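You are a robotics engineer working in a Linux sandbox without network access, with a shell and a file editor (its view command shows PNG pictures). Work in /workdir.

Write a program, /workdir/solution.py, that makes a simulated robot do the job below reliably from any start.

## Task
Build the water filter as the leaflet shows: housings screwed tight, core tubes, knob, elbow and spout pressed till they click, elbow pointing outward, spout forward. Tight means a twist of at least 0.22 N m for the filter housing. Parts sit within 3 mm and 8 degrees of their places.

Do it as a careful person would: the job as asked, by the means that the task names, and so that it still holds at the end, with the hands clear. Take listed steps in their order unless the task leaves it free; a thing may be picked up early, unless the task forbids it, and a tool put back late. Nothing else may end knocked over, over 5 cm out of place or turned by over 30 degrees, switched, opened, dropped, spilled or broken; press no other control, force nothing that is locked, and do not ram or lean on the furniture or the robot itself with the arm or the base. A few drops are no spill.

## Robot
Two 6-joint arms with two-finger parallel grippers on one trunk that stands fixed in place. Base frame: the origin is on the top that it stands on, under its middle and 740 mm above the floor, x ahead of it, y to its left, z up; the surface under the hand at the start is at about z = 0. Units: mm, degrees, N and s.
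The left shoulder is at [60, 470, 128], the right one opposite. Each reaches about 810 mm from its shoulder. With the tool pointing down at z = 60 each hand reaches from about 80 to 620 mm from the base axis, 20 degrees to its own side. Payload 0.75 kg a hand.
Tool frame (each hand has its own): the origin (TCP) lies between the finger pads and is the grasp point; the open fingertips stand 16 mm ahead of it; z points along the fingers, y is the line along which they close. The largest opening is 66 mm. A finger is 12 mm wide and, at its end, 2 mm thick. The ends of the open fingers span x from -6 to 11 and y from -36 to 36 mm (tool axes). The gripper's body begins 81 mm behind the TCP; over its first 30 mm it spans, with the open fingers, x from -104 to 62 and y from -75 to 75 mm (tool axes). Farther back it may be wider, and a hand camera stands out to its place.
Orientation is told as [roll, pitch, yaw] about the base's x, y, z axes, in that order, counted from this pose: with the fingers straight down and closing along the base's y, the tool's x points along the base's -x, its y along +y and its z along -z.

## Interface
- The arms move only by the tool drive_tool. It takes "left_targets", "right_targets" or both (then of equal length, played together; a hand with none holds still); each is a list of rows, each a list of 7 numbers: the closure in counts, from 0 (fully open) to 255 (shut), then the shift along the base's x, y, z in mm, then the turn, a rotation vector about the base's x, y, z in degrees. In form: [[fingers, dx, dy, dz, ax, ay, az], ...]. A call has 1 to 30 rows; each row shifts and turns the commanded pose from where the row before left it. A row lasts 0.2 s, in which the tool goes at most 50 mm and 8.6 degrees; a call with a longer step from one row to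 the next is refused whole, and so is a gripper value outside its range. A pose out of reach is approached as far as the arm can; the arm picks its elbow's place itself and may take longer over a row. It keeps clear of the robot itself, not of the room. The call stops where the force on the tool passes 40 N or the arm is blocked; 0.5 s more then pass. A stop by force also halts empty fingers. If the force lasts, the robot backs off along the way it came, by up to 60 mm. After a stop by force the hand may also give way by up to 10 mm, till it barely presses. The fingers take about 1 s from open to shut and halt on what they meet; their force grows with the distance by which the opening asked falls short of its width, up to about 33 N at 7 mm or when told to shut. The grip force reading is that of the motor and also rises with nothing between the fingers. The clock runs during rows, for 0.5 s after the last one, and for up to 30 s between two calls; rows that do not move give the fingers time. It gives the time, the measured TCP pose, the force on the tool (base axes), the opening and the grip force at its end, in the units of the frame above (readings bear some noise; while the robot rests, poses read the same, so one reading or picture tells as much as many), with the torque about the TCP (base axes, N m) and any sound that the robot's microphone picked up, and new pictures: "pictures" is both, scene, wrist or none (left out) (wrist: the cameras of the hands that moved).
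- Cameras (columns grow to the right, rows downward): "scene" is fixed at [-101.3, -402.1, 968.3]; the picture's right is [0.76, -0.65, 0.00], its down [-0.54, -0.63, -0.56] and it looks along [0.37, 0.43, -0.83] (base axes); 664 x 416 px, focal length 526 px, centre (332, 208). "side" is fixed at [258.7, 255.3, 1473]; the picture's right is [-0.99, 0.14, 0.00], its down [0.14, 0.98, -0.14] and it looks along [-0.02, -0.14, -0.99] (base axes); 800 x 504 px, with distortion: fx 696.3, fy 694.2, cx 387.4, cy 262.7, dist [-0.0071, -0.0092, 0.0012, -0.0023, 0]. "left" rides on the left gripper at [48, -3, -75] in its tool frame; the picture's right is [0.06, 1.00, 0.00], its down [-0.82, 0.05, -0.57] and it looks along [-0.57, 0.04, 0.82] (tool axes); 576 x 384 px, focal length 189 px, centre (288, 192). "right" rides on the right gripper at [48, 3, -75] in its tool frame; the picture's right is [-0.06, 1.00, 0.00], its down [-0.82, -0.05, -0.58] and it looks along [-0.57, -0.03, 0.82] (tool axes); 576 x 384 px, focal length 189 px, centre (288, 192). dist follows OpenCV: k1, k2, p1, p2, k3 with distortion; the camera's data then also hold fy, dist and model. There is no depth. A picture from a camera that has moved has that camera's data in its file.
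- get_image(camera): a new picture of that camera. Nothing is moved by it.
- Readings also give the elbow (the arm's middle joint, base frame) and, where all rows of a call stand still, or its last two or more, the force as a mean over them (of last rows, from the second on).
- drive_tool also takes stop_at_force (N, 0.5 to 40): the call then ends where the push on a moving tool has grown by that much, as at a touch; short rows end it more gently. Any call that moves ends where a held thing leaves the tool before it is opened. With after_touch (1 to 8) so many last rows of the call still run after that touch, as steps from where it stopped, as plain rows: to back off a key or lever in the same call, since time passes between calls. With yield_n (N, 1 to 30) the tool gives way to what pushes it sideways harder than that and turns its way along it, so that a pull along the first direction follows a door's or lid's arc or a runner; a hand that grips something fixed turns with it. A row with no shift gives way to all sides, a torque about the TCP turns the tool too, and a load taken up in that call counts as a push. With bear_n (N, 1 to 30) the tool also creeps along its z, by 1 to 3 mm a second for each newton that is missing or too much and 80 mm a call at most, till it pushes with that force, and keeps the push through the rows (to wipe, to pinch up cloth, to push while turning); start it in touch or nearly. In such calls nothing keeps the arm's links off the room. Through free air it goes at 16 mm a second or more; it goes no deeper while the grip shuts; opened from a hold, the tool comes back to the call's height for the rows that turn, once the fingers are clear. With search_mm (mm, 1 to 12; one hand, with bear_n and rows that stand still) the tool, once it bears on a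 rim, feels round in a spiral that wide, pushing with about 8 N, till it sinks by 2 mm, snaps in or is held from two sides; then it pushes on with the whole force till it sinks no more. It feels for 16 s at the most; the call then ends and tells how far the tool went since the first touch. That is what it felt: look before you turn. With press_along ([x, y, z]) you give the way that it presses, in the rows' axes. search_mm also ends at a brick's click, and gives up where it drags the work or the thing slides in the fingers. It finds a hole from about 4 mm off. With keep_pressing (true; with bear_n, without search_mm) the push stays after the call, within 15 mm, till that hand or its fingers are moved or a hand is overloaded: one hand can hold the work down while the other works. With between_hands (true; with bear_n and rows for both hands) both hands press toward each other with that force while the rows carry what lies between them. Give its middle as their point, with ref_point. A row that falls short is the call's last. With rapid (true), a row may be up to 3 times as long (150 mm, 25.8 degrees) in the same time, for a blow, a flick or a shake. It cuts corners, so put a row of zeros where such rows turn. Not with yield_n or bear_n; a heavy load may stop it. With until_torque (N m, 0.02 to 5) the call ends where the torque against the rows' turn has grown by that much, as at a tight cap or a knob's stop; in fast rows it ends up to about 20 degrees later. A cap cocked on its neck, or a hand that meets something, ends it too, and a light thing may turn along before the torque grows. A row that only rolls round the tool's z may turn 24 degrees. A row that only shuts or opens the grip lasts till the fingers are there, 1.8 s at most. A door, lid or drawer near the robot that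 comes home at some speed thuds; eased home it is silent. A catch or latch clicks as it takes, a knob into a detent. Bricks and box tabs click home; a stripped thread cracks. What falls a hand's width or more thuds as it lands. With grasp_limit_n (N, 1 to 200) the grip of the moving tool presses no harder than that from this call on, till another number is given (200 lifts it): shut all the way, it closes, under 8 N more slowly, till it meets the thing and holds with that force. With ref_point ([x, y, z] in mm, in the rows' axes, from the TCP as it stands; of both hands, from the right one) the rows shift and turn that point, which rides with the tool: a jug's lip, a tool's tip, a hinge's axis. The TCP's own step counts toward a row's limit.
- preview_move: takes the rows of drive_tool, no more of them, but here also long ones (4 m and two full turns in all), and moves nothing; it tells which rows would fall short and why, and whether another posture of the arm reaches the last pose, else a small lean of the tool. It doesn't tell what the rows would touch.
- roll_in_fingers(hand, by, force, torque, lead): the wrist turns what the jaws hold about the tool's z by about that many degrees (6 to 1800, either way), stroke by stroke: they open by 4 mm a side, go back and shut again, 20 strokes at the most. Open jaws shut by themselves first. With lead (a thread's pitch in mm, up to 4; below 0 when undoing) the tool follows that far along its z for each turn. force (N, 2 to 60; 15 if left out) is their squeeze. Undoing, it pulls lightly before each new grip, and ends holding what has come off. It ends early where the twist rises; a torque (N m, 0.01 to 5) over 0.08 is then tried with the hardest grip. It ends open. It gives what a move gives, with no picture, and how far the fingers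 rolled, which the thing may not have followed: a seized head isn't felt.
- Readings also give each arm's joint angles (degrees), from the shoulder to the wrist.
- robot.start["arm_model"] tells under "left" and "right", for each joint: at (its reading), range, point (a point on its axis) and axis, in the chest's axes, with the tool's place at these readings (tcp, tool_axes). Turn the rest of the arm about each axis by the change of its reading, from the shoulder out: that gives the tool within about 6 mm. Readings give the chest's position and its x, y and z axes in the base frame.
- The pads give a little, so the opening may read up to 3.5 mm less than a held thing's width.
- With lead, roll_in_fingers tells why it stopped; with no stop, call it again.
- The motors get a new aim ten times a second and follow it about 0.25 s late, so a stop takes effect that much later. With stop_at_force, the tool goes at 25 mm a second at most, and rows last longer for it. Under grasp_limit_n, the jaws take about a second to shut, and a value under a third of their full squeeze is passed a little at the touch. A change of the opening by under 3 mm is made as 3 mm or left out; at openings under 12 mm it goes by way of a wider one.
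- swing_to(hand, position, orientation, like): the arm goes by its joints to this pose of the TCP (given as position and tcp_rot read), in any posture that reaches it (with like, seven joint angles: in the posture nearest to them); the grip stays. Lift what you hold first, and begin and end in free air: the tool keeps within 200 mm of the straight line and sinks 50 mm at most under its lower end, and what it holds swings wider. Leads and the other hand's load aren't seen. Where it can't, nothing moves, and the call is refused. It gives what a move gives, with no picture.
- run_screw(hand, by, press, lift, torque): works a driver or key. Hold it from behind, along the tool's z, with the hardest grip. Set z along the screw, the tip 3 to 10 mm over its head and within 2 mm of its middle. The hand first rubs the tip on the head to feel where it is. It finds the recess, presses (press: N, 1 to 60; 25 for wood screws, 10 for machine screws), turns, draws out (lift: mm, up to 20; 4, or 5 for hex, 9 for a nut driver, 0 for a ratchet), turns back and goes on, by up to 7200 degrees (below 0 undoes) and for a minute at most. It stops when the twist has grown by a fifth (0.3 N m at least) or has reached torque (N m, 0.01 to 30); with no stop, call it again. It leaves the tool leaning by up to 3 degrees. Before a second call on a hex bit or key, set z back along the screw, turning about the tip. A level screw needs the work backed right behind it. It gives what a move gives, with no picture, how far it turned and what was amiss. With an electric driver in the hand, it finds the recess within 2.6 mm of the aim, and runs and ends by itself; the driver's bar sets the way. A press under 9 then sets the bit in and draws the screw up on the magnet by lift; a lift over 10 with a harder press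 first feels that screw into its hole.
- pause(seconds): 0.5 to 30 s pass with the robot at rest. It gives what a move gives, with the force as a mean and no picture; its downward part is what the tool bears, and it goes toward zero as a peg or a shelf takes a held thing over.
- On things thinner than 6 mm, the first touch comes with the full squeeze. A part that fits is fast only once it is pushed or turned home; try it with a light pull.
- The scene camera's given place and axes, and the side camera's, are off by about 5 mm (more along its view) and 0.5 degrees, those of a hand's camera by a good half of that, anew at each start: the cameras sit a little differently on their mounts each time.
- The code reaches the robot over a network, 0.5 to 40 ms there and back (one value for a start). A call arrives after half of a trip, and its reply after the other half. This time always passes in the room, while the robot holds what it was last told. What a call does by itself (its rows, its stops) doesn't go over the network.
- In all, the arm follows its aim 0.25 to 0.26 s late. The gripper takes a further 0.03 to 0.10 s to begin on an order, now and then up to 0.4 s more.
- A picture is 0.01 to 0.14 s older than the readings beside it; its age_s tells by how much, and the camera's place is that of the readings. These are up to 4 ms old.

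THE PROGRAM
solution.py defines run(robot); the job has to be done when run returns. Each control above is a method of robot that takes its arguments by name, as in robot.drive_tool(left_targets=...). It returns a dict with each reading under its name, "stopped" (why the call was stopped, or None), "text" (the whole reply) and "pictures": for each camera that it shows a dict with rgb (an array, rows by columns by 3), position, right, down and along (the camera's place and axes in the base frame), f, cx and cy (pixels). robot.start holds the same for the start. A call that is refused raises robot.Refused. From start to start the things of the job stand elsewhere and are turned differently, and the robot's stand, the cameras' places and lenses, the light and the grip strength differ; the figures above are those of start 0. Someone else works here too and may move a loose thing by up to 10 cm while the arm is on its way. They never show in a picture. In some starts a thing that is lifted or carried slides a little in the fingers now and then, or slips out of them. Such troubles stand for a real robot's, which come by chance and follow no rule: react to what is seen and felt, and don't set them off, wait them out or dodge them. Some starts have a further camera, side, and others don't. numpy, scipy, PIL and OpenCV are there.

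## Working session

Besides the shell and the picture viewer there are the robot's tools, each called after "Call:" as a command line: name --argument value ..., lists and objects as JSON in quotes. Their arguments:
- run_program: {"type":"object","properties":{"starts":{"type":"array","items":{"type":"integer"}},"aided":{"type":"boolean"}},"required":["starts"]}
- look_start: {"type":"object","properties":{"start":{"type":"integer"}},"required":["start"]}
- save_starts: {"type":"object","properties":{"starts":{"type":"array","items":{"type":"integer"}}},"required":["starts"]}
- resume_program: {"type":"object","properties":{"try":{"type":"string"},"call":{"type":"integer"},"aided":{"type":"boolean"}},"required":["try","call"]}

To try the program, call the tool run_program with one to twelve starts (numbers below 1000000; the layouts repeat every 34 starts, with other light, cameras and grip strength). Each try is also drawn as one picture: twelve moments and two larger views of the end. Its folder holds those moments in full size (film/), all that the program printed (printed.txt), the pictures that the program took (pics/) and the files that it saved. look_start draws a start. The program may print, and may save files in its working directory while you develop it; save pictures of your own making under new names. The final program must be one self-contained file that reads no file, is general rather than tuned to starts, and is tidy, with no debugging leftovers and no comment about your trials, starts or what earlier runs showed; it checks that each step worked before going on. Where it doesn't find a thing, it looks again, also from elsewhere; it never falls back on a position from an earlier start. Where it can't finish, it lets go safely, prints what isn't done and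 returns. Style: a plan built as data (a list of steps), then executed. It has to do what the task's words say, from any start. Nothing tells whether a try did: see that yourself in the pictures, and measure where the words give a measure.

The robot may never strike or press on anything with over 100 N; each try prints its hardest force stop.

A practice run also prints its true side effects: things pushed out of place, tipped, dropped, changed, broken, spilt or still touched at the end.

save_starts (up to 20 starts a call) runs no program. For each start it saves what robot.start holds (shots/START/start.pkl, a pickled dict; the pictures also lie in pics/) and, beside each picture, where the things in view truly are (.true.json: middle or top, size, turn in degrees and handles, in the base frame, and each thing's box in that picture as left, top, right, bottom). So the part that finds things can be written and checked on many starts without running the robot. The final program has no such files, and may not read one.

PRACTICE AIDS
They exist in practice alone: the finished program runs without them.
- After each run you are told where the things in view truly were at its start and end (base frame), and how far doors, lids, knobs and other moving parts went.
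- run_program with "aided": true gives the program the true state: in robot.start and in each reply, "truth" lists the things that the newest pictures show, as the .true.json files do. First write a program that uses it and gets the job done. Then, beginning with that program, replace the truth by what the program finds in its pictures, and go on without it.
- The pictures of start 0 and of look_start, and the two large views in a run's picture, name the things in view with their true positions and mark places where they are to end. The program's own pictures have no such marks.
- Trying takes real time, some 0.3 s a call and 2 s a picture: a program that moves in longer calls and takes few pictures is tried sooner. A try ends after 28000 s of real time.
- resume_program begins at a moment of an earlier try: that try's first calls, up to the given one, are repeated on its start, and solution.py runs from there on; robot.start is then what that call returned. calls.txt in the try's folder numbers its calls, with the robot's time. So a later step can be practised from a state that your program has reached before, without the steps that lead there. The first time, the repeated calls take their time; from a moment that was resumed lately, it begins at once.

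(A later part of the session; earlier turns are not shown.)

```bash
cd /workdir && cat src/job.py
```

```text
# ---------------------------------------------------------------- handling the parts

TAKE_RISE, SLACK = 45.0, 2.0
FINGERTIPS = np.array([PAD_X, 0, FINGERTIP])


@dataclass
class Step:
    """One part to fit. Heights are those of its lower end: where it meets its place, how far it goes freely
    while it is held, where it ends, and what it has to pass over on the way."""
    what: str
    kind: str
    place: tuple
    rim: float
    free: float
    seat: float
    fasten: str = "lay"
    pointing: float = 0.0
    over: float = 0.0

    @property
    def top(self):
        """The height above which the part is carried to its place."""
        return max(self.rim, self.over)

    @property
    def inside(self):
        """Below this height the part has surely gone in; after a very short way that can't be felt."""
        way = self.rim - self.free
        return self.rim - min(way / 2, 3) if way > 3.2 else np.inf

    def pose(self, height):
        return at(*self.place, height) @ spun(self.pointing)


class Handler(Workplace):
    """Takes parts up, follows them in the fingers and puts them down."""

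    def __init__(self, robot):
        super().__init__(robot)
        self.last_seen = []
        for kind in KINDS.values():
            kind.grasps = Grasps(kind, kind.grips)

    def loose(self, name):
        return [part for part in self.parts if part.name == name and part.seat is None]

    def lose(self, part, point):
        """Note that a part has to be looked for, beginning near a point."""
        self.parts.remove(part)
        self.last_seen.append((part.kind, np.array(point)))

    def look_for(self, kind):
        """Find the parts that went astray, and a loose part of a kind if none is known. Returns whether one is at hand."""
        while self.last_seen:
            self.search_near(*self.last_seen.pop())
        if not self.loose(kind.name) and not self.search_table(kind):
            raise Failure(f"no {kind.name} is to be seen")
        for part in self.loose(kind.name):
            if kind.tall and part.T[2, 2] > 0.9:
                T = self.see_turn(part)
                if T is None:
                    self.lose(part, part.T[:3, 3])
                else:
                    part.T = T
        return bool(self.loose(kind.name))

    def free_spots(self, part, radius, count):
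        """Some places with room to put a part down, by turns near where it is and where both arms reach."""
        points = np.array([(x, y, 8.0) for x in range(135, 481, 15) for y in range(-345, 481, 15)])
        room = np.min([body.gap(points, radius + 60) for body in self.standing([part])], axis=0) - radius
        anchors, spots = [(2 * apply(part.T, part.centre) + self.base.T[:3, 3]) / 3, (250, 0, 0)], []
        while len(spots) < count and room.max() > 14:
            worth = np.where(room > 14, np.minimum(room, 50) - 0.2 * np.linalg.norm(points - anchors[len(spots) % 2], axis=1), -np.inf)
            spots.append(at(*points[worth.argmax(), :2]))
            room[np.linalg.norm(points - points[worth.argmax()], axis=1) < 50] = 0
        return spots

    def costs_at(self, part, T):
        """For each arm, the cost of each grasp of a part that rests at a pose."""
        return np.array([grasp_costs(arm, part.kind, T, approach_opening, TAKE_RISE, self.standing([part])) for arm in self.arms])

    def standing_stopovers(self, part):
        """Poses in which a part could be stood on the table, each with the costs of its grasps there."""
        for spot in self.free_spots(part, part.solids[0].radius, 14) if part.kind.stands else ():
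            costs = self.costs_at(part, at(0, 0, 1) @ spot)
            for turns in range(1 if part.kind.round else len(TURNS)):
                yield spot @ TURNS[turns], np.roll(costs, -turns, 2)

    def lying_stopovers(self, part):
        """The same for a part that is laid down as it lay, but elsewhere and turned."""
        middle = apply(part.T, part.centre)
        rest = at(-middle[0], -middle[1], -self.level(middle)) @ part.T
        for spot in self.free_spots(part, 0.85 * part.reach, 4) if part.T[2, 2] < 0.9 else ():
            for turning in TURNS[::2]:
                yield spot @ turning @ rest, self.costs_at(part, spot @ turning @ rest)

    def permitted(self, arm, tool):
        """Whether the robot lets a hand come to a pose, with some room to spare; near the shoulder it is asked."""
        if shoulder_room(arm, tool) > 25:
            return True
        self.park([other for other in self.arms if other is not arm])
        nearer = at(*4 * unit(arm.kin.shoulder[:2] - tool[:2, 3])) @ tool
        return arm.reaches(route(arm, at(0, 0, TAKE_RISE) @ nearer, self.obstacles(arm)) + [arm.kin.inverse(nearer)])

    def choose(self, step):
        """The easiest way to get a part of the step's kind to its place, or at least a stage nearer to it."""
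        kind, parts = KINDS[step.kind], self.loose(step.kind)
        target, rise = self.base.T @ step.pose(step.free + 1.5), step.top - step.free + 12
        leave = np.array([grasp_costs(arm, kind, target, release_opening, rise, self.standing()) for arm in self.arms])
        leave += np.array([[10.0 * grip.lying] for grip, _ in kind.grasps.classes])
        ways = [Ways(self.arms, part, self.costs_at(part, part.T), leave) for part in parts]
        for enough, stopovers in ((5, self.standing_stopovers), (13, self.lying_stopovers)):
            if min(way.best().cost for way in ways) > enough:
                for way in ways:
                    way.widen(stopovers(way.part))
        while True:
            way = min(ways, key=lambda option: option.best().cost)
            best = way.best()
            if not np.isfinite(best.cost):
                self.parts = [part for part in self.parts if part not in parts]
                raise Failure(f"there is no way to bring the {step.kind} to its place")
            if self.permitted(best.arm, best.part.T @ kind.grasps.tools[best.grasp]):
                break
            way.bar(best)
        trace("choose", step.what, best.arm.hand, best.cost, kind.grasps.classes[best.grasp[0]][0].height, kind.grasps.classes[best.grasp[0]][1], int(best.grasp[1]), best.part.T[:3, 3], None if best.stopover is None else best.stopover[:3, 2:].T.ravel())  # dbg
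        return best

    def confirm(self, view, part, reach):
        """A loose part's pose as a close view shows it, or None if it is not there."""
        keep("confirm", self, view.arm, part=self.parts.index(part), reach=reach)  # dbg
        kind, others, upright = part.kind, self.things([part]), part.T[2, 2] > 0.99
        leans = all(angle(part.T[2, :3], rest[2, :3]) > 4 for rest in kind.rests) and (abs(part.T[2, 2]) > 0.07 or not kind.round)
        turns = not upright or not kind.round and not kind.tall
        if any(np.linalg.norm(part.T[:3, 3] - T[:3, 3]) < 6 for T in self.racked(kind)) and kind.name != "ring":
            reach = min(reach, 6)
        shifts = np.linspace(-reach, reach, 2 * int(reach / 1.3) + 1)
        swept = sweep([view], part, others, spread(part.T, shifts, shifts, (-8, -4, 0, 4, 8) if turns else (0,)))
        prior = (3, 3, 1.5, 2, 2, 6) if leans else (3, 3, 1.0, 0.3, 0.3, 6 if turns else 0.02)

        def tested(guess, doubt=0.0):
            score, T = examine([view], part.moved(guess), others, prior, (4, 2.5, 1.5, 1.5))
            return score - doubt, T

        tried = [tested(part.T), tested(swept)]
        if upright and turns and reach > 3:
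            tried += [tested(swept @ spun(yaw), 0.04) for yaw in range(20, 360, 20)]
        score, T = max(tried, key=lambda option: option[0])
        if 0.15 < score < 0.5:
            tried += [tested(at(*unit(view.eye - apply(T, part.centre)) * way) @ T, 0.1) for way in (-5, 5)]
            score, T = max(tried, key=lambda option: option[0])
        trace("confirm", part.name, score, difference(T, part.T, part.centre), np.sort([s for s, _ in tried])[::-1][:3], "leans" * bool(leans))  # dbg
        if score < 0.32:
            return None
        part.T = nudged(part.T, difference(T, part.T, part.centre) * (1, 1, 0, leans, leans, 1), part.centre)
        return T

    def holds(self, arm):
        return -4 < arm.width - arm.grip.width < 2

    def take(self, transfer):
        """Pick a part up; false if a close look shows that it has to be taken in another way."""
        arm, part, kind = transfer.arm, transfer.part, transfer.part.kind
        grip, tool = kind.grasps.classes[transfer.grasp[0]][0], kind.grasps.tools[transfer.grasp]
        planned = part.T @ tool
        arm.shunned.append(planned)
        arm.open_to(approach_opening(grip))
        self.go(arm, backed_off(planned, part, FAR - 1), picture=True)
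        seen = self.confirm(self.view(arm.hand, arm.reply), part, 14)
        if seen is None:
            before = part.T
            if self.level(apply(part.T, part.centre)) == RACK_TOP:
                self.find_again(arm, self.rack)
            if np.linalg.norm(difference(part.T, before)[:3]) < 5:
                self.lose(part, apply(part.T, part.centre))
            return False
        change = difference(part.T @ tool, planned)
        if np.linalg.norm(change[:3]) > 6 or np.linalg.norm(change[3:]) > 10:
            arm.shunned.pop()
            return False
        above = backed_off(seen @ tool, part.moved(seen), 5)
        arm.follow(arm.line(above) + arm.line(seen @ tool, 10, above), picture=True)
        closer = self.confirm(self.view(arm.hand, arm.reply), part, 3)
        seen = seen if closer is None else closer
        if arm.settle(seen @ tool, across=1.3, height=1.2, lean=1.5, tries=5) > 5:
            raise Failure(f"something keeps the fingers from the {part.name}")
        arm.fingers(0)
        trace("gripped", arm.width, arm.reply[arm.hand + "_gripper_force"], difference(seen @ tool, arm.T))  # dbg
        arm.part, arm.grip, arm.carried = part, grip, inv(arm.T) @ seen
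        arm.pinch = apply(tool, FINGERTIPS - grip.depth * EZ)
        if not self.holds(arm):
            self.let_go(arm)
            raise Failure(f"the fingers missed the {part.name}")
        axis = arm.carried[:3, 2]
        arm.carried = nudged(arm.carried, np.r_[0, -apply(arm.carried, arm.pinch)[1], 0, np.degrees(np.cross(axis, axis * (1, 0, 1)))], arm.pinch)
        arm.follow(arm.line(at(0, 0, 35) @ arm.T, 10), picture=True, free=False)
        arm.shunned.pop()
        self.see_held(arm, self.view(arm.hand, arm.reply))
        return True

    def see_held(self, arm, view):
        """Measure how a part sits in the fingers, where it may have slid or swung."""
        keep("held", self, arm)  # dbg
        part, pivot, others = arm.part, arm.pinch, self.things()
        if not self.holds(arm):
            raise Failure(f"the {part.name} has slipped from the fingers")
        spin = 0.02 if part.kind.tall or part.kind.round and not arm.grip.aside else 4.0

        def fitted(carried, prior):
            axes = np.c_[np.cross(EY, carried[:3, 2]), EY, carried[:3, 2]]
            T, agreed, count = fit([view], part.moved(arm.T @ carried), others, prior, widths=(5, 3, 2, 1.5, 1.5),
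                                   place=lambda x: arm.T @ nudged(carried, np.r_[x[:3], axes @ x[3:]], pivot))
            return agreed / (count + 20), inv(arm.T) @ T

        firm = fitted(arm.carried, np.array([1.5, 0.7, 0.8, 2.0 if arm.grip.aside else 0.4, 0.6, spin]))
        way_out = FINGERTIP + 1 - apply(arm.carried, pivot)[2]
        slides = [arm.T @ nudged(arm.carried, np.array([x, 0, z, 0, swing, 0]), pivot)
                  for x in np.arange(-7.5, 8, 1.5) for z in np.arange(-9, np.clip(way_out, 1, 10), 1.5) for swing in range(-24, 25, 3)]
        guess = inv(arm.T) @ sweep([view], part.moved(arm.T @ firm[1]), others, np.array(slides))
        slid = fitted(guess, np.array([2.5, 0.7, 2.5, 3.0 if arm.grip.aside else 0.7, 4.0, spin]))
        trace("held", part.name, arm.width, "SLID" * bool(slid[0] > firm[0] + 0.11 + 0.003 * angle(slid[1][:3, 2], firm[1][:3, 2])), firm[0], difference(firm[1], arm.carried, pivot), slid[0], difference(slid[1], arm.carried, pivot))  # dbg
        arm.carried = slid[1] if slid[0] > firm[0] + 0.11 + 0.003 * angle(slid[1][:3, 2], firm[1][:3, 2]) else firm[1]

    def best_turn(self, arm, target, rise):
        """The turn about its own axis with which a held part is most easily left at a pose, or None if it can't be."""
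        turns = TURNS if arm.part.kind.round else TURNS[:1]
        costs = pose_costs(arm, target @ turns @ inv(arm.carried), release_opening(arm.grip), rise, self.standing(), SLACK)
        return turns[costs.argmin()] if np.isfinite(costs.min()) else None

    def check_reach(self, arm, tool):
        """Make sure that a hand can still get to a pose, now that it is known how its part sits."""
        if np.isinf(pose_costs(arm, tool[None], arm.width, 0, self.standing(), 2 * SLACK)[0]):
            raise Failure(f"the {arm.part.name} sits badly in the fingers")

    def finger_room(self, arm, rest):
        """How far above a resting pose the held part has to stay, to keep the fingertips off the table."""
        tips = hand_spheres(arm.width)[:12]
        return max(0.0, 1.5 - np.min(apply(rest @ inv(arm.carried), tips[:, :3])[:, 2] - tips[:, 3]))

    def put_down(self, arm, rest):
        """Put the held part on the table, in a pose in which it rests."""
        part, turning = arm.part, self.best_turn(arm, at(0, 0, 3 + self.finger_room(arm, rest)) @ rest, TAKE_RISE)
        if turning is None:
            raise Failure(f"the {part.name} sits badly in the fingers")
        rest = rest @ turning
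        arm.shunned.append(rest @ inv(arm.carried))
        self.go(arm, at(0, 0, 20 + self.finger_room(arm, rest)) @ rest @ inv(arm.carried), picture=True)
        self.see_held(arm, self.view(arm.hand, arm.reply))
        level = at(0, 0, self.finger_room(arm, rest)) @ rest @ inv(arm.carried)
        self.check_reach(arm, level)
        arm.follow(arm.line(at(0, 0, 2) @ level, 6), free=False)
        arm.sink(at(0, 0, -5) @ level, apply(arm.carried, (0, 0, 0) if rest[2, 2] > 0.9 else part.centre))
        trace("stood", difference(arm.T @ arm.carried, rest))  # dbg
        arm.shunned.pop()
        self.let_go(arm)
        part.T = at(*difference(part.T, rest)[:2]) @ rest
        if self.confirm(self.view(arm.hand, arm.reply), part, 8) is None:
            self.lose(part, part.T[:3, 3])

    def put_aside(self, arm):
        """Put the held part on whatever free spot suits the hand best."""
        part, options = arm.part, []
        part.T = arm.T @ arm.carried
        askew = at(*-apply(part.T, part.centre)[:2], -lowest(part, part.T)) @ part.T
        for rest in part.kind.rests + [askew]:
            upright = rest[2, 2] > 0.9
            rolls = TURNS if part.kind.round and not upright else TURNS[:1]
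            for spot in self.free_spots(part, part.solids[0].radius if upright else 0.85 * part.reach, 6):
                for roll in rolls:
< truncated lines 272-337 >
...n, held = self.see_base(view), arm.T @ arm.carried
        facing = heading(held[:3, 0]) if arm.part.kind.round else heading(seen[:3, 0]) + step.pointing
        place = at(*apply(seen, (*step.place, step.rim)) - step.rim * EZ) @ spun(facing)
        return place @ at(*-INWARD * unit(arm.pinch * (1, 1, 0)) * bool(arm.grip.aside)) @ inv(arm.carried)

    def fitting_turn(self, arm, step):
        return self.best_turn(arm, self.base.T @ step.pose(step.free + 3), step.top - step.free + 10)

    def enter(self, arm, step, level):
        """Lower the held part onto or into its place, feeling for it if need be."""
        tip, floor = arm.carried[:3, 3], max(step.rim - 6, step.free - 0.8)
        for height in sorted({step.top, step.rim}, reverse=True):
            arm.follow(arm.line(at(0, 0, height + 3.5) @ level, 10), free=height == step.top)
            arm.settle(at(0, 0, height + 3) @ level, tip, across=0.7 if height == step.rim else 1.2, tries=4)
        arm.heard = ""
        height = floor + arm.sink(at(0, 0, floor) @ level, tip)
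        for reach in (2.5, 4.5) if np.isfinite(step.inside) else (2.0,):
            if height > min(step.inside, max(step.free + 1, step.rim - 3)):
                arm.rub(tip, reach)
                trace("rubbed", reach, difference(arm.T, level, tip))  # dbg
                height = floor + arm.sink(at(0, 0, floor) @ level, tip)
        trace("enter", step.kind, difference(arm.T, level, tip))  # dbg
        if height > step.inside and step.fasten != "screw":
            raise Failure(f"the {step.kind} did not go into its place")
        if step.free < floor - 1:
            arm.follow(arm.line(at(0, 0, step.free) @ level, 8), free=False)
            arm.sink(at(0, 0, step.free - 0.8) @ level, tip)

    def press(self, arm, step, level, point, least, most):
        """Press a part down, harder whenever it does not move, until it clicks or should be home."""
        force, height = least, difference(arm.T, level, point)[2]
        while force <= most and "snap" not in arm.heard and height > step.seat - (3.5 if step.fasten == "click" else 0):
            arm.push(at(0, 0, max(height - 1, step.seat - 1)) @ level, -force * EZ, point)
            before, height = height, difference(arm.T, level, point)[2]
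            trace("pressed", force, difference(arm.T, level, point), arm.reply[arm.hand + "_contact_force"], arm.heard)  # dbg
            force += 4 * (before - height < 1.2)
        if "snap" in arm.heard:
            self.fast.add(step.what)

    def press_held(self, arm, step, level):
        """Press the held part home, as long as it stays upright over its place."""
        for least, most in ((6, 14), (18, 26)):
            self.press(arm, step, level, arm.carried[:3, 3], least, most)
            if step.what in self.fast:
                return
            arm.play([], picture=True, still=1)
            level = self.look_and_align(arm, step)
            off = difference(arm.T, level, arm.carried[:3, 3])
            trace("unclicked", off)  # dbg
            if np.hypot(*off[:2]) > 2.5 or np.hypot(*off[3:5]) > 7:
                raise Failure(f"the {step.kind} does not go on straight")
        if off[2] > min(step.free, step.rim - 2) + 1:
            raise Failure(f"the {step.kind} does not go on")

    def install(self, arm, step):
        """Put the held part in its place and let go of it. Returns a view of it there."""
        turning = self.fitting_turn(arm, step)
        if turning is None:
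            raise Failure(f"the {step.kind} sits badly in the fingers")
        arm.shunned.append(self.base.T @ step.pose(step.free) @ turning @ inv(arm.carried))
        self.go(arm, self.base.T @ step.pose(step.top + 12) @ turning @ inv(arm.carried), picture=True)
        level = self.look_and_align(arm, step)
        self.check_reach(arm, at(0, 0, step.free + 1.5) @ level)
        self.enter(arm, step, level)
        if step.fasten == "click":
            self.press_held(arm, step, level)
        self.count_in(step, arm.part)
        self.let_go(arm)
        return self.view(arm.hand, arm.reply)

    def count_in(self, step, part):
        self.fitted[step.what], part.seat = part, step.pose(step.seat)
        part.T = self.base.T @ part.seat

    def see_fitted(self, step, view):
        """How far a part is from its seat (a nudge in the base's axes), or None if the view does not show it there."""
        part = self.fitted[step.what]
        keep("fitted", self, view.arm, part=self.parts.index(part), step=step.what)  # dbg
        base, others = self.see_base(view), self.things([part])

        def tested(guess, tilt, doubt=0.0):
            hue = 0.55 if step.kind == "ring" else 0.25
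            score, T = examine([view], part.moved(base @ guess), others, (1.5, 1.5, 3, tilt, tilt, 5), (5, 3, 2, 1.5), hue)
            return score - doubt, T

        tried = [tested(step.pose(height), 2) for height in np.arange(step.seat, min(step.rim + 1, step.seat + 30), 5)]
        if step.kind == "ring":
            tried += [tested(nudged(step.pose(step.rim - 6.5), np.r_[3 * way, 16 * np.cross(EZ, way)]), 5, 0.06) for way in TURNS[::3, :3, 0]]
        score, T = max(tried, key=lambda option: option[0])
        trace("FITTED", step.what, score, difference(inv(base) @ T, part.seat), np.array([s for s, _ in tried]))  # dbg
        if score > 0.4:
            return difference(inv(base) @ T, part.seat)
        sunk = step.seat + 2 * part.reach < step.rim
        return np.zeros(6) if sunk and hue_miss([view], part.moved(base @ part.seat), others) < 0.45 else None

    def inspect(self, step, view=None):
        """The same, with further looks where a first view is lacking or does not tell."""
        off = self.see_fitted(step, view) if view else None
        point = apply(self.base.T, (*step.place, 0))[:2]
        for look in CHECK_LOOKS:
            if off is None:
                for view in self.look_at(self.nearest_arm(point), point, *look):
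                    off = self.see_fitted(step, view)
        return off

    def tamp(self, step, height):
        """Press a part that stands in its place at some height home with the fingertips. Returns a view of it."""
        part = self.fitted[step.what]
        thumb, thumbs = part.kind.thumb, Grasps(part.kind, [part.kind.thumb])
        tools, start = thumbs.tools.reshape(-1, 4, 4), self.base.T @ step.pose(height)
        costs = np.array([thumbs.cost.ravel() + pose_costs(arm, start @ tools, thumb.width, 20, self.standing([part])) for arm in self.arms])
        if not np.isfinite(costs.min()):
            raise Failure(f"no hand can press the {step.kind}")
        arm, tool = self.arms[costs.min(1).argmin()], at(0, 0, -THUMB_GAP) @ tools[costs.min(0).argmin()]
        arm.shunned.append(start @ tool)
        part.T = start
        arm.open_to(thumb.width)
        self.go(arm, at(0, 0, 20) @ start @ tool, picture=True)
        seen = self.see_base(self.view(arm.hand, arm.reply))
        level = at(*apply(seen, (*step.place, height)) - height * EZ) @ spun(heading(start[:3, 0])) @ tool
        arm.follow(arm.line(at(0, 0, height + 5) @ level, 10))
        arm.settle(at(0, 0, height + 4) @ level, FINGERTIPS, across=0.8, tries=3)
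        arm.heard = ""
        arm.sink(at(0, 0, step.seat - 1) @ level, FINGERTIPS)
        self.press(arm, step, level, FINGERTIPS, 6, 30 if step.fasten == "click" else 10)
        trace("tamped", step.what, difference(arm.T, level, FINGERTIPS))  # dbg
        arm.relax()
        arm.follow(arm.line(at(0, 0, max(height, step.rim) + 30) @ level, 10), picture=True, free=False)
        return self.view(arm.hand, arm.reply)

    def screw(self, step):
        """Turn a housing down its thread, stroke by stroke, until it is tight. Returns a view of it."""
        part, options = self.fitted[step.what], []
        tools = self.base.T @ step.pose(SCREW_GRIP) @ TURNS @ pose(TOOL_DOWN)
        for arm in self.arms:
            costs, rolls = pose_costs(arm, tools, FULL_OPENING, 30, self.standing([part])), arm.kin.inverse(tools)[:, 5]
            options.append((np.minimum(costs, 50)[np.abs(rolls) < STROKE / 2].mean(), np.abs(rolls + STROKE / 2).argmin(), arm))
        _, first, arm = min(options, key=lambda option: option[0])
        trace("screw", arm.hand, [round(o[0], 2) for o in options], arm.kin.inverse(tools[first]))  # dbg
        arm.open_to(FULL_OPENING)
        self.go(arm, at(0, 0, 36) @ tools[first], picture=True)
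        seen = self.see_base(self.view(arm.hand, arm.reply))
        goal, turned = pose(tools[first][:3, :3], apply(seen, (*step.place, SCREW_GRIP))), 0.0
        arm.follow(arm.line(goal, 10))
        while step.what not in self.fast:
            if turned > MOST_TURN:
                raise Failure("the housing does not get tight")
            arm.follow(between(arm, arm.q, arm.kin.inverse(goal)))
            arm.settle(goal, across=0.9, tries=3)
            arm.fingers(0)
            if abs(arm.width - 2 * part.solids[-1].radius + 2) > 3:
                raise Failure("the fingers missed the housing")
            arm.push(arm.T, -5 * EZ, rows=2)
            if turned > LATE_TURN and arm.twist() < 0.15:
                arm.rub(np.array([0, 0, SCREW_GRIP - step.rim]), 4.0)
            turned = self.stroke(arm, step, turned)
            arm.relax()
            arm.fingers(FULL_OPENING)
        arm.follow(arm.line(at(0, 0, 45) @ arm.T, 12), picture=True)
        return self.view(arm.hand, arm.reply)

    def stroke(self, arm, step, before):
        """Turn the gripped housing on: freely at first, then in ever smaller steps. Returns its whole turn so far."""
        start, turned = arm.q[5], before
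        if turned < RUN_DOWN - 20:
            arm.roll(min(STROKE, RUN_DOWN - turned), 8, until_torque=0.3)
        while True:
            turned, twist = before + arm.q[5] - start, arm.twist()
            trace("roll", turned, twist, arm.width, arm.reply[arm.hand + "_contact_force"])  # dbg
            if twist > (TIGHT if turned > NEARLY_DOWN else MOST_TWIST):
                self.fast.add(step.what)
            if step.what in self.fast or turned > before + STROKE - 6:
                return turned
            if arm.roll(10 if twist < 0.18 else 3.5, 3):
                raise Interrupted(arm.reply["stopped"])

    def secure(self, step, view):
        """See that a part is in its place, and screw or press it home where that is still to do."""
        for attempt in range(5):
            off = self.inspect(step, view)
            laid = step.fasten == "lay" and off is not None
            if step.what in self.fast or laid and off[2] < 2.8 and (attempt or np.hypot(*off[:2]) < 2.6):
                return
            if off is None and (attempt > 1 or step.kind != "ring"):
                self.trace_missing(step)
                if step.what in self.fast:
                    return
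            height = step.free if off is None else step.seat + max(off[2], 0)
            if laid and attempt > 1 and height > step.rim - 10:
                part = self.fitted.pop(step.what)
                part.T, part.seat = at(0, 0, 3) @ self.base.T @ nudged(part.seat, off), None
                break
            view = self.screw(step) if step.fasten == "screw" else self.tamp(step, height)
        raise Failure(f"the {step.kind} does not go home")

    def check_turn(self, step):
        """Tell if the spout, once it is fast, does not point the right way."""
        part = self.fitted[step.what]
        if part.kind.tall:
            T = self.see_turn(part)
            print("spout turn", None if T is None else round(wrap(heading(T[:3, 0]) - heading(part.T[:3, 0])), 1))  # dbg
            if T is None or angle(T[:3, 0], part.T[:3, 0]) > MOST_ASKEW:
                print(f"The {step.what} is on, but it is not seen to point the right way.")

    def trace_missing(self, step):
        """Look for a part that does not show in its place, and fail if it turns up elsewhere."""
        part = self.fitted.pop(step.what)
        self.parts.remove(part)
        found = self.search_near(part.kind, part.T[:3, 3]) or self.search_table(part.kind)
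        if found and np.linalg.norm((apply(found.T, found.centre) - apply(part.T, part.centre))[:2]) > 6:
            raise Failure(f"the {step.kind} is not in its place")
        self.parts = [other for other in self.parts if other is not found] + [part]
        self.count_in(step, part)
        if step.fasten == "lay":
            self.fast.add(step.what)
            print(f"The {step.what} does not show clearly in its place, but it is nowhere else.")

    def raise_clear(self, arm, step):
        """After a trouble, note what a hand has lost and raise it clear."""
        tip = apply(arm.T, arm.carried[:3, 3] if arm.part else FINGERTIPS)
        away = np.linalg.norm(tip[:2] - apply(self.base.T, (*step.place, 0))[:2])
        if arm.part and not self.holds(arm):
            part, arm.part = arm.part, None
            if away < 8:
                self.count_in(step, part)
            else:
                self.lose(part, tip)
        arm.relax()
        if not arm.part and arm.closure == 255:
            arm.fingers(arm.width + 10)
        rise = max(step.top + 12 - tip[2], 10 if arm.part else 30) if away < 40 else 30
        if arm.T[2, 3] < 280:
            arm.follow(arm.line(at(0, 0, rise) @ arm.T, 10), free=False)

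    def perform(self, step):
        """Do one step, with fresh tries after a trouble."""
        for attempt in range(TRIES):
            try:
                for arm in self.busy():
                    arm.resync()
                view, holder = None, next((arm for arm in self.arms if arm.part), None)
                if holder and (attempt % 3 == 0 or self.fitting_turn(holder, step) is None):
                    self.put_aside(holder)
                    holder = None
                if step.what not in self.fitted:
                    view = self.install(holder or self.fetch(step), step)
                self.secure(step, view)
                self.check_turn(step)
                for arm in self.arms:
                    arm.shunned = []
                return
            except (Failure, Interrupted, self.robot.Refused) as trouble:
                reason = str(trouble)
                trace("TROUBLE", step.what, trouble); print("TROUBLE", _T["n"], step.what, str(trouble)[:70])  # dbg
                for arm in self.busy():
                    with suppress(Interrupted, self.robot.Refused):
                        self.raise_clear(arm, step)
        raise Failure(reason)

    def leave(self):
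        """Put down what is held and draw the hands back."""
        for arm in self.busy():
            for _ in range(3):
                with suppress(Failure, Interrupted, self.robot.Refused):
                    if arm.part and self.holds(arm):
                        self.put_aside(arm)
                    arm.part = None
                    self.park([arm])
```

```bash
cd /workdir && sed -n 255,345p src/job.py && cat src/steps.py
```

```text
        trace("stood", difference(arm.T @ arm.carried, rest))  # dbg
        arm.shunned.pop()
        self.let_go(arm)
        part.T = at(*difference(part.T, rest)[:2]) @ rest
        if self.confirm(self.view(arm.hand, arm.reply), part, 8) is None:
            self.lose(part, part.T[:3, 3])

    def put_aside(self, arm):
        """Put the held part on whatever free spot suits the hand best."""
        part, options = arm.part, []
        part.T = arm.T @ arm.carried
        askew = at(*-apply(part.T, part.centre)[:2], -lowest(part, part.T)) @ part.T
        for rest in part.kind.rests + [askew]:
            upright = rest[2, 2] > 0.9
            rolls = TURNS if part.kind.round and not upright else TURNS[:1]
            for spot in self.free_spots(part, part.solids[0].radius if upright else 0.85 * part.reach, 6):
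                for roll in rolls:
                    tools = at(0, 0, 3 + self.finger_room(arm, rest @ roll)) @ spot @ TURNS @ rest @ roll @ inv(arm.carried)
                    costs = pose_costs(arm, tools, release_opening(arm.grip), TAKE_RISE, self.standing())
                    options.append((costs.min() + 5 * (not upright) + 30 * (rest is askew), spot @ TURNS[costs.argmin()] @ rest @ roll))
        if not options:
            raise Failure(f"there is no room to put the {part.name} down")
        self.put_down(arm, min(options, key=lambda option: option[0])[1])

    def let_go(self, arm):
        """Open the fingers and draw them off, with a picture of what they leave."""
        arm.relax()
        q, T, part, arm.part = arm.q, arm.T, arm.part, None
        part.T = T @ arm.carried
        arm.fingers(release_opening(arm.grip))
        trace("opened", difference(arm.T, T)[:3])  # dbg
        arm.follow(arm.line(backed_off(T, part, 22), 12, T), picture=True, start=q)

    def fetch(self, step):
        """Get a part into a hand that can bring it to its place."""
        for _ in range(8):
            transfer = self.look_for(KINDS[step.kind]) and self.choose(step)
            if transfer and self.take(transfer):
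                if transfer.stopover is None:
                    return transfer.arm
                self.put_down(transfer.arm, transfer.stopover)
        raise Failure(f"the {step.kind} could not be taken")


# ---------------------------------------------------------------- fitting the parts

TRIES, MOST_ASKEW, INWARD = 7, 8.0, 0.4
SCREW_GRIP, STROKE, RUN_DOWN, NEARLY_DOWN, LATE_TURN, MOST_TURN = 148.0, 240.0, 1020.0, 1060.0, 1400.0, 2900.0
TIGHT, MOST_TWIST = 0.45, 0.8
CHECK_LOOKS = [(0, -25, 200, -12), (60, 20, 200, -5), (-60, 20, 200, -5)]


class Job(Handler):
    """Fits the parts to the base, and checks each."""

    def __init__(self, robot):
        super().__init__(robot)
        self.fitted, self.fast = {}, set()

    def see_base(self, view):
        """The base's pose as an arm's camera shows it from where that arm is."""
        arm = view.arm
        held = [arm.part.moved(arm.T @ arm.carried)] if arm.part else []
        others, guess = self.things([self.base]) + held, self.base
        for wide in (False, True):
            if wide:
                shifts = np.arange(-20, 21, 2.0)
                guess = guess.moved(sweep([view], guess, others, spread(guess.T, shifts, shifts, np.arange(-8, 8.1, 1.0))))
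            T, agreed, count = fit([view], guess, others, (4, 4, 2, 0.5, 0.5, 1.5), widths=(7, 4, 2.5, 1.5, 1.5))
            trace("base", int(agreed), count, difference(T, self.base.T))  # dbg
            if count < 30:
                return self.base.T
            if agreed > 0.55 * count:
                self.move(self.base, at(*T[:2, 3]) @ spun(heading(T[:3, 0])))
                return T
        self.find_again(arm, self.base)
        raise Failure("the base was not where it had been")

    def look_and_align(self, arm, step):
        """From the hand's last picture: the tool pose that has the held part upright over its place, at height 0."""
        view = self.view(arm.hand, arm.reply)
        self.see_held(arm, view)
        seen, held = self.see_base(view), arm.T @ arm.carried
        facing = heading(held[:3, 0]) if arm.part.kind.round else heading(seen[:3, 0]) + step.pointing
        place = at(*apply(seen, (*step.place, step.rim)) - step.rim * EZ) @ spun(facing)
        return place @ at(*-INWARD * unit(arm.pinch * (1, 1, 0)) * bool(arm.grip.aside)) @ inv(arm.carried)

    def fitting_turn(self, arm, step):
        return self.best_turn(arm, self.base.T @ step.pose(step.free + 3), step.top - step.free + 10)

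    def enter(self, arm, step, level):


# ---------------------------------------------------------------- the plan

CARTRIDGES = {"sediment": "white cartridge", "carbon": "black cartridge", "mineral": "green cartridge"}

PLAN = [
    *[Step(f"{name} seal ring", "ring", boss, BOSS_TOP, 43.5, BASE_TOP) for name, boss in BOSSES.items()],
    *[Step(f"{name} core tube", "tube", boss, BOSS_TOP, 31, BASE_TOP, "click") for name, boss in BOSSES.items()],
    *[Step(f"{name} cartridge", CARTRIDGES[name], boss, TUBE_TOP, BOSS_TOP, BOSS_TOP) for name, boss in BOSSES.items()],
    *[Step(f"{name} top disc", "disc", boss, TUBE_TOP, 115, 115) for name, boss in BOSSES.items()],
    *[Step(f"{name} housing", "housing", boss, BOSS_TOP, 41.2, 33.5, "screw", over=TUBE_TOP) for name, boss in BOSSES.items()],
    Step("inlet strainer", "strainer", INLET, PORT_TOP, 51.5, BASE_TOP),
    Step("check valve", "valve", OUTLET, PORT_TOP, 51.5, BASE_TOP),
    Step("knob", "knob", PIN, PIN_TOP, 36.5, BASE_TOP, "click"),
    Step("elbow", "elbow", INLET, PORT_TOP, 52.5, 50.5, "click", pointing=180.0),
    Step("spout", "spout", OUTLET, PORT_TOP, 52.5, 50.5, "click", pointing=-90.0),
]


def run(robot):
    job, to_do = Job(robot), list(PLAN)
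    try:
        views = job.survey()
        job.find_furniture(views)
        job.find_parts(views, [step.kind for step in PLAN])
        while to_do:
            if job.skipping(to_do): continue  # dbg
            job.perform(to_do[0])
            to_do.pop(0)
    except (Failure, Interrupted, robot.Refused) as trouble:
        print(f"Stopped: {trouble}. Not done: {', '.join(step.what for step in to_do)}.")
    finally:
        job.leave()
```

```bash
cd /workdir && cat src/place.py
```

```text
# ---------------------------------------------------------------- the work place

BASE_LOOKS = [(0, 40, 210, 0), (50, 90, 180, 15), (90, 10, 210, -10), (0, -20, 230, -15),
              (-50, 100, 180, 20), (-90, 10, 210, -10), (0, 160, 180, 30)]
TABLE_LOOKS = [((300, 430), -80, 0, 240, -8), ((400, 290), -50, 20, 230, 0), ((130, 220), 0, 0, 230, -8), ((420, 130), 30, 20, 230, 0)]
SEARCH_ORDER = ("ring", "tube", "housing", "green cartridge", "black cartridge", "white cartridge",
                "disc", "valve", "strainer", "knob", "elbow", "spout")
NEAR_LOOKS = [(0, 50, 190, 0), (70, 70, 170, 5), (-70, 70, 170, 5), (0, -40, 200, -15), (0, 140, 160, 15)]
OUTER_LOOK = ((300, 600), 60, 20, 230, 0)


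class Failure(Exception):
    """A step did not work out."""


class Workplace:
    """What is known of the table and of the cameras that look at it."""

    def __init__(self, robot):
        self.robot = robot
        self.arms = [Arm(robot, hand) for hand in HANDS]
        self.fixtures = robot_fixtures(self.arms)
        self.base, self.rack = Body("base", base_solids()), Body("rack", rack_solids())
        self.leaflet = Body("leaflet", leaflet_solids())
        self.parts, self.surroundings = [], []
        self.white, self.chance = {}, np.random.default_rng(0)

    def things(self, without=()):
        """All that stands on the table."""
        known = [self.base, self.rack, self.leaflet, *self.parts]
        held = [arm.part for arm in self.arms]
        return [body for body in known if body.T is not None and body not in without and body not in held]

    def standing(self, without=()):
        """All that a hand has to keep clear of, but for the other arm."""
        return self.things(without) + self.fixtures + self.surroundings

    def obstacles(self, arm):
        return self.standing() + [other.body() for other in self.arms if other is not arm]

    def parking(self, arm):
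        return hand_pose((290, arm.kin.shoulder[1] + 30 * arm.side, 290))

    def busy(self):
        """The arms that are not parked."""
        return [arm for arm in self.arms if arm.part or np.linalg.norm(arm.T[:3, 3] - self.parking(arm)[:3, 3]) > 40]

    def park(self, arms):
        for arm in self.busy():
            if arm in arms:
                arm.follow(route(arm, self.parking(arm), self.obstacles(arm)))

    def nearest_arm(self, point):
        """The arm that gets most easily to a point."""
        return min(self.arms, key=lambda arm: abs(np.linalg.norm(point[:2] - arm.kin.shoulder[:2]) - 330))

    def go(self, arm, goal, picture=False):
        """Move an arm through free air, with the other one out of its way."""
        self.park([other for other in self.arms if other is not arm])
        arm.follow(route(arm, goal, self.obstacles(arm)), picture)

    def view(self, camera, reply):
        """A picture with its true camera pose. The robot is blanked out, unless a held part may be in front of it."""
        arm = next((arm for arm in self.arms if arm.hand == camera), None)
        view = View(reply["pictures"][camera], arm and arm.T @ arm.mount, self.white.get(camera, (100, 100, 100)))
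        if not (arm and arm.part):
            hide_bodies(view, self.fixtures + [other.body() for other in self.arms if other is not arm])
        if arm:
            hide_fingers(view, arm.T, arm.width)
            view.arm, view.readings = arm, arm.q - arm.offset
        return view

    def look_at(self, arm, point, bearing, back, height, tilt):
        """A hand camera's view of a point, from a bearing that is counted from the way the arm reaches there."""
        shoulder = arm.kin.shoulder[:2]
        facing = (turn(EZ, heading(point - shoulder) + bearing * arm.side) @ EX)[:2]
        place = np.clip(point - back * facing, (120, -600), (450, 600))
        for radius in sorted(range(200, 520, 20), key=lambda r: abs(r - np.linalg.norm(place - shoulder))):
            p = shoulder + radius * unit(place - shoulder)
            goal = hand_pose((*p, height), heading(place + 120 * facing - p), tilt)
            q = arm.kin.inverse(goal)
            if (arm.allows(q) and q[2] > 35 and self_clearance(arm, goal[None], q[None])[0] > 15
                    and clearances(self.fixtures, goal[None], hand_spheres(FULL_OPENING), arm).min() > 20):
                self.go(arm, goal, picture=True)
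                return [self.view(arm.hand, arm.reply)]
        return []

    def fixed_views(self):
        views = []
        for camera in ("scene", "side"):
            if camera in self.robot.start["pictures"]:
                view = self.view(camera, self.robot.get_image(camera=camera))
                view.balance(table_colour([view]))
                views.append(view)
        return views

    def survey(self):
        for arm in self.arms:
            arm.swing(self.parking(arm))
        fixed = self.fixed_views()
        likeness, self.base.T = candidates(Overhead(fixed, step=5), self.base.moved(np.eye(4)), range(0, 360, 5), 1)[0]
        trace("base", likeness, self.base.T[:3, 3], heading(self.base.T[:3, 0]))  # dbg
        views, of_base = list(fixed), []
        for arm in self.arms:
            own = []
            for point, *look in [OUTER_LOOK] * int(arm.side > 0) + TABLE_LOOKS:
                own += self.look_at(arm, np.array(point) * (1, arm.side), *look)
            for look in BASE_LOOKS:
                of_base += self.look_at(arm, self.base.T[:2, 3], *look)
            own += [view for view in of_base if view.arm is arm]
            self.white[arm.hand] = table_colour(own)
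            for view in own:
                view.balance(self.white[arm.hand])
            arm.mount = fit_mount(own, arm.mount, arm.width)
            views += own
        sightings = []
        for view in of_base:
            arm = view.arm
            view.T = arm.kin.forward(view.readings + arm.offset) @ arm.mount
            T, agreed, count = locate(view, self.base, [], 30 if sum(s[0] is arm for s in sightings) < 3 else 12)
            trace("sighting", arm.hand, int(agreed), count, difference(T, self.base.T))  # dbg
            if count > 100 and agreed > 0.62 * count:
                sightings.append((arm, view.readings, inv(view.T) @ T))
                self.base.T = calibrate(self.arms, self.base, sightings)
        for view in views[len(fixed):]:
            view.T = view.arm.kin.forward(view.readings + view.arm.offset) @ view.arm.mount
        for view in fixed:
            T = fit([view], self.base, [], (5, 5, 8, 0.5, 0.5, 0.5), widths=(7, 5, 3, 2, 1.5),
                    place=lambda x: view.T @ inv(nudged(view.T, x)) @ self.base.T)[0]
            view.T = self.base.T @ inv(T) @ view.T
        return views

    def find_furniture(self, views):
        """Find the rack and the leaflet."""
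        overhead = Overhead(views, step=5)
        overhead.explain([self.base])
        guesses = candidates(overhead, self.rack.moved(np.eye(4)), range(0, 180, 5), 2)
        tried = [examine(views, self.rack.moved(T @ spun(half)), [self.base], (8, 8, 0.5, 0.2, 0.2, 3), (7, 4, 2.5, 2))
                 for _, T in guesses for half in (0, 180)]
        score, self.rack.T = max(tried, key=lambda found: found[0])
        guess = self.leaflet.moved(at(545, 80))
        poses = spread(guess.T, range(-90, 91, 6), range(-300, 301, 8), range(-10, 11, 5))
        guess.T = sweep(views[:2] + nearest_views(views[2:], guess, 3), guess, [], poses)
        self.leaflet.T = examine(views, guess, [], (8, 8, 0.5, 0.2, 0.5, 3))[1]
        trace("rack", score, self.rack.T[:3, 3], heading(self.rack.T[:3, 0]), "leaflet", self.leaflet.T[:3, 3])  # dbg

    def move(self, body, T):
        """Note a new pose of the base or the rack, and of the parts that it bears."""
        for part in self.parts:
            borne = body.solids[0].gap(apply(inv(body.T), [(*apply(part.T, part.centre)[:2], 4)]))[0] < 0
            if part.seat is not None and body is self.base:
                part.T = T @ part.seat
            elif borne and part in self.things():
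                part.T = T @ inv(body.T) @ part.T
        body.T = T

    def find_again(self, arm, body):
        """Look for the base or the rack round the place where it stood."""
        views = [view for look in BASE_LOOKS[:3] for view in self.look_at(arm, body.T[:2, 3], *look[:2], 240, look[3])]
        shifts = np.arange(-112, 113, 4.0)
        guess = sweep(views[:2], body, [], spread(body.T, shifts, shifts, np.arange(-30, 31, 2.0)))
        score, T = examine(views, body.moved(guess), [], (5, 5, 0.5, 0.2, 0.2, 3), (7, 4, 2.5, 2))
        trace("again", body.name, score, difference(T, body.T))  # dbg
        if score > 0.35:
            self.move(body, at(*T[:2, 3]) @ spun(heading(T[:3, 0])))

    def level(self, point):
        """Height of the top that lies under a point."""
        for body, top in ((self.base, BASE_TOP), (self.rack, RACK_TOP)):
            if body.solids[0].gap(apply(inv(body.T), [(point[0], point[1], top - 3)]))[0] < 0:
                return top
        return 0.0

    def racked(self, kind):
        """Where the rack holds parts of a kind."""
        if kind.name == "spout":
            return [self.rack.T @ at(*RACK_PEG, RACK_TOP) @ spun(yaw) for yaw in range(0, 360, 20)]
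        return [self.rack.T @ at(*place) for place in {"ring": RACK_RINGS, "tube": RACK_TUBES}.get(kind.name, [])]

    def resting(self, overhead, kind, rest, count):
        """Where parts of a kind seem to rest in some way, each with its likeness."""
        turns = [0] if kind.round and abs(rest[2, 2]) > 0.9 else ALL_TURNS
        part = Part(kind, rest)
        return [(likeness, at(0, 0, self.level(apply(T, part.centre))) @ T)
                for likeness, T in candidates(overhead, part, turns, count) if likeness > 0.25]

    def weigh(self, views, kind, likeness, guess):
        """How well some views bear out a guessed part, and its refined pose."""
        if is_shiny(kind.solids[0]):
            score, T = examine(views, Part(kind, guess), self.things(), (6, 6, 4, 5, 5, 8))
            return score + 0.8 * np.clip(likeness - 0.55, -0.1, 0.15), T
        tried = [examine(views, Part(kind, guess), self.things())]
        if not kind.round and 0.18 < tried[0][0] < 0.6:
            tried += [examine(views, Part(kind, guess @ spun(yaw)), self.things()) for yaw in range(30, 360, 30)]
        return max(tried, key=lambda option: option[0])

    def leaning(self, views, kind, flat):
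        """The same for a part that may lean on something, from its pose as if it did not."""
        part, tried = Part(kind, flat), []
        for way, lean in itertools.product(TURNS[::3, :3, 0], (15, 35)):
            guess = nudged(flat, np.r_[0, 0, 0, lean * way], part.centre)
            guess = at(0, 0, lowest(part, flat) - lowest(part, guess)) @ guess
            tried.append(examine(views, part.moved(guess), self.things(), (5, 5, 3, 8, 8, 6), (6, 4, 2.5, 2)))
        score, T = max(tried, key=lambda option: option[0])
        trace("leaning", score, T[:3, 2:].T.ravel())  # dbg
        return score - 0.1, T

    def best_apart(self, kind, tried, least):
        """The best of some scored poses, as parts that are not in each other's way or in that of known ones."""
        found = []
        for score, T in sorted(tried, key=lambda option: -option[0]):
            part = Part(kind, T)
            rivals = [other for other in self.parts if other in self.things()] + [other for _, other in found]
            if score > least and not any(overlap(part, rival) for rival in rivals):
                found.append((score, part))
        return found

    def discover(self, overhead, kind, wanted, least=0.38, fallen=False):
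        """Add up to so many parts of a kind, from those that the views show and that are not yet known."""
        tried = []

        def sure():
            return len(self.best_apart(kind, tried, 0.62)) >= wanted

        for rest in [None] + kind.rests:
            guesses = [(0.55, T) for T in self.racked(kind)] if rest is None else self.resting(overhead, kind, rest, wanted + 8)
            for likeness, guess in guesses:
                if not sure():
                    score, T = self.weigh(overhead.views, kind, likeness, guess)
                    remote = min(np.linalg.norm(apply(T, Part(kind).centre) - arm.kin.shoulder) for arm in self.arms) > 640
                    tried.append((score * (1.35 if rest is None and kind.round else 0.6 if remote else 1), T))
            if sure():
                break
        for score, part in self.best_apart(kind, tried, 0.15)[:2] if fallen else ():
            tried += [self.leaning(overhead.views, kind, part.T)] if score < 0.72 else []
        found = self.best_apart(kind, tried, least)
        trace("discover", kind.name, [(round(float(a), 2), *apply(p.T, p.centre).round().astype(int).tolist()) for a, p in found[:5]], np.sort([a for a, _ in tried])[::-1][:8])  # dbg
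        parts = [part for _, part in found[:wanted]]
        self.parts += parts
        overhead.explain(parts)
        return parts

    def find_parts(self, views, needed):
        overhead = Overhead(views)
        overhead.explain(self.things() + self.fixtures)
        self.surroundings = [Surroundings(overhead), Body("leaflet's back", [leaflet_back()], self.leaflet.T)]
        overhead.explain_surroundings()
        for name in SEARCH_ORDER:
            if name in needed:
                self.discover(overhead, KINDS[name], needed.count(name))

    def see_turn(self, part):
        """The pose of the standing spout, with the turn that its bend shows from above; None if that does not show."""
        stem, bend = (Body(part.name, solids, part.T) for solids in (part.solids[:2], part.solids[2:]))
        point, views = part.T[:2, 3], []
        for bearing in (0, 70, -70):
            views += self.look_at(self.nearest_arm(point), point, bearing, -24, part.T[2, 3] + 205, 0)
            keep("turn", self, self.nearest_arm(point), part=self.parts.index(part))  # dbg
            tried = [examine(views, bend.moved(part.T @ spun(yaw)), self.things([part]) + [stem], (2, 2, 0.5, 0.2, 0.2, 6))
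                     for yaw in range(0, 360, 10)]
            score, T = max(tried, key=lambda option: option[0])
            rival = max(other for other, U in tried if angle(U[:3, 0], T[:3, 0]) > 15)
            trace("see_turn", score, rival, wrap(heading(T[:3, 0]) - heading(part.T[:3, 0])), difference(T, part.T, bend.centre)[:3])  # dbg
            if score > max(0.42, rival + 0.14):
                return at(*part.T[:3, 3]) @ spun(heading(T[:3, 0]))
        return None

    def search_near(self, kind, point):
        """Look for a part within about a hand's length of a point."""
        views = []
        for look in NEAR_LOOKS:
            views += self.look_at(self.nearest_arm(point), point[:2], *look)
            if len(views) > 1:
                overhead = Overhead(views, (point[:2] - 200, point[:2] + 200))
                overhead.explain(self.things() + self.fixtures)
                for part in self.discover(overhead, kind, 1, 0.55 if len(views) < 4 else 0.42, fallen=True):
                    return part
        return None

    def search_table(self, kind):
        """Look for a part all over the table."""
        views = []
        for arm in self.arms:
            for point, *look in [OUTER_LOOK] * int(arm.side > 0) + TABLE_LOOKS:
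                views += self.look_at(arm, np.array(point) * (1, arm.side) + self.chance.uniform(-40, 40, 2), *look)
            views += self.look_at(arm, self.base.T[:2, 3], *BASE_LOOKS[0])
        self.park(self.arms)
        overhead = Overhead(self.fixed_views() + views)
        overhead.explain(self.things() + self.fixtures)
        overhead.explain_surroundings()
        guesses = self.discover(overhead, kind, 3, 0.2)
        self.parts = [part for part in self.parts if part not in guesses]
        return next(filter(None, (self.search_near(kind, apply(guess.T, guess.centre)) for guess in guesses)), None)
```

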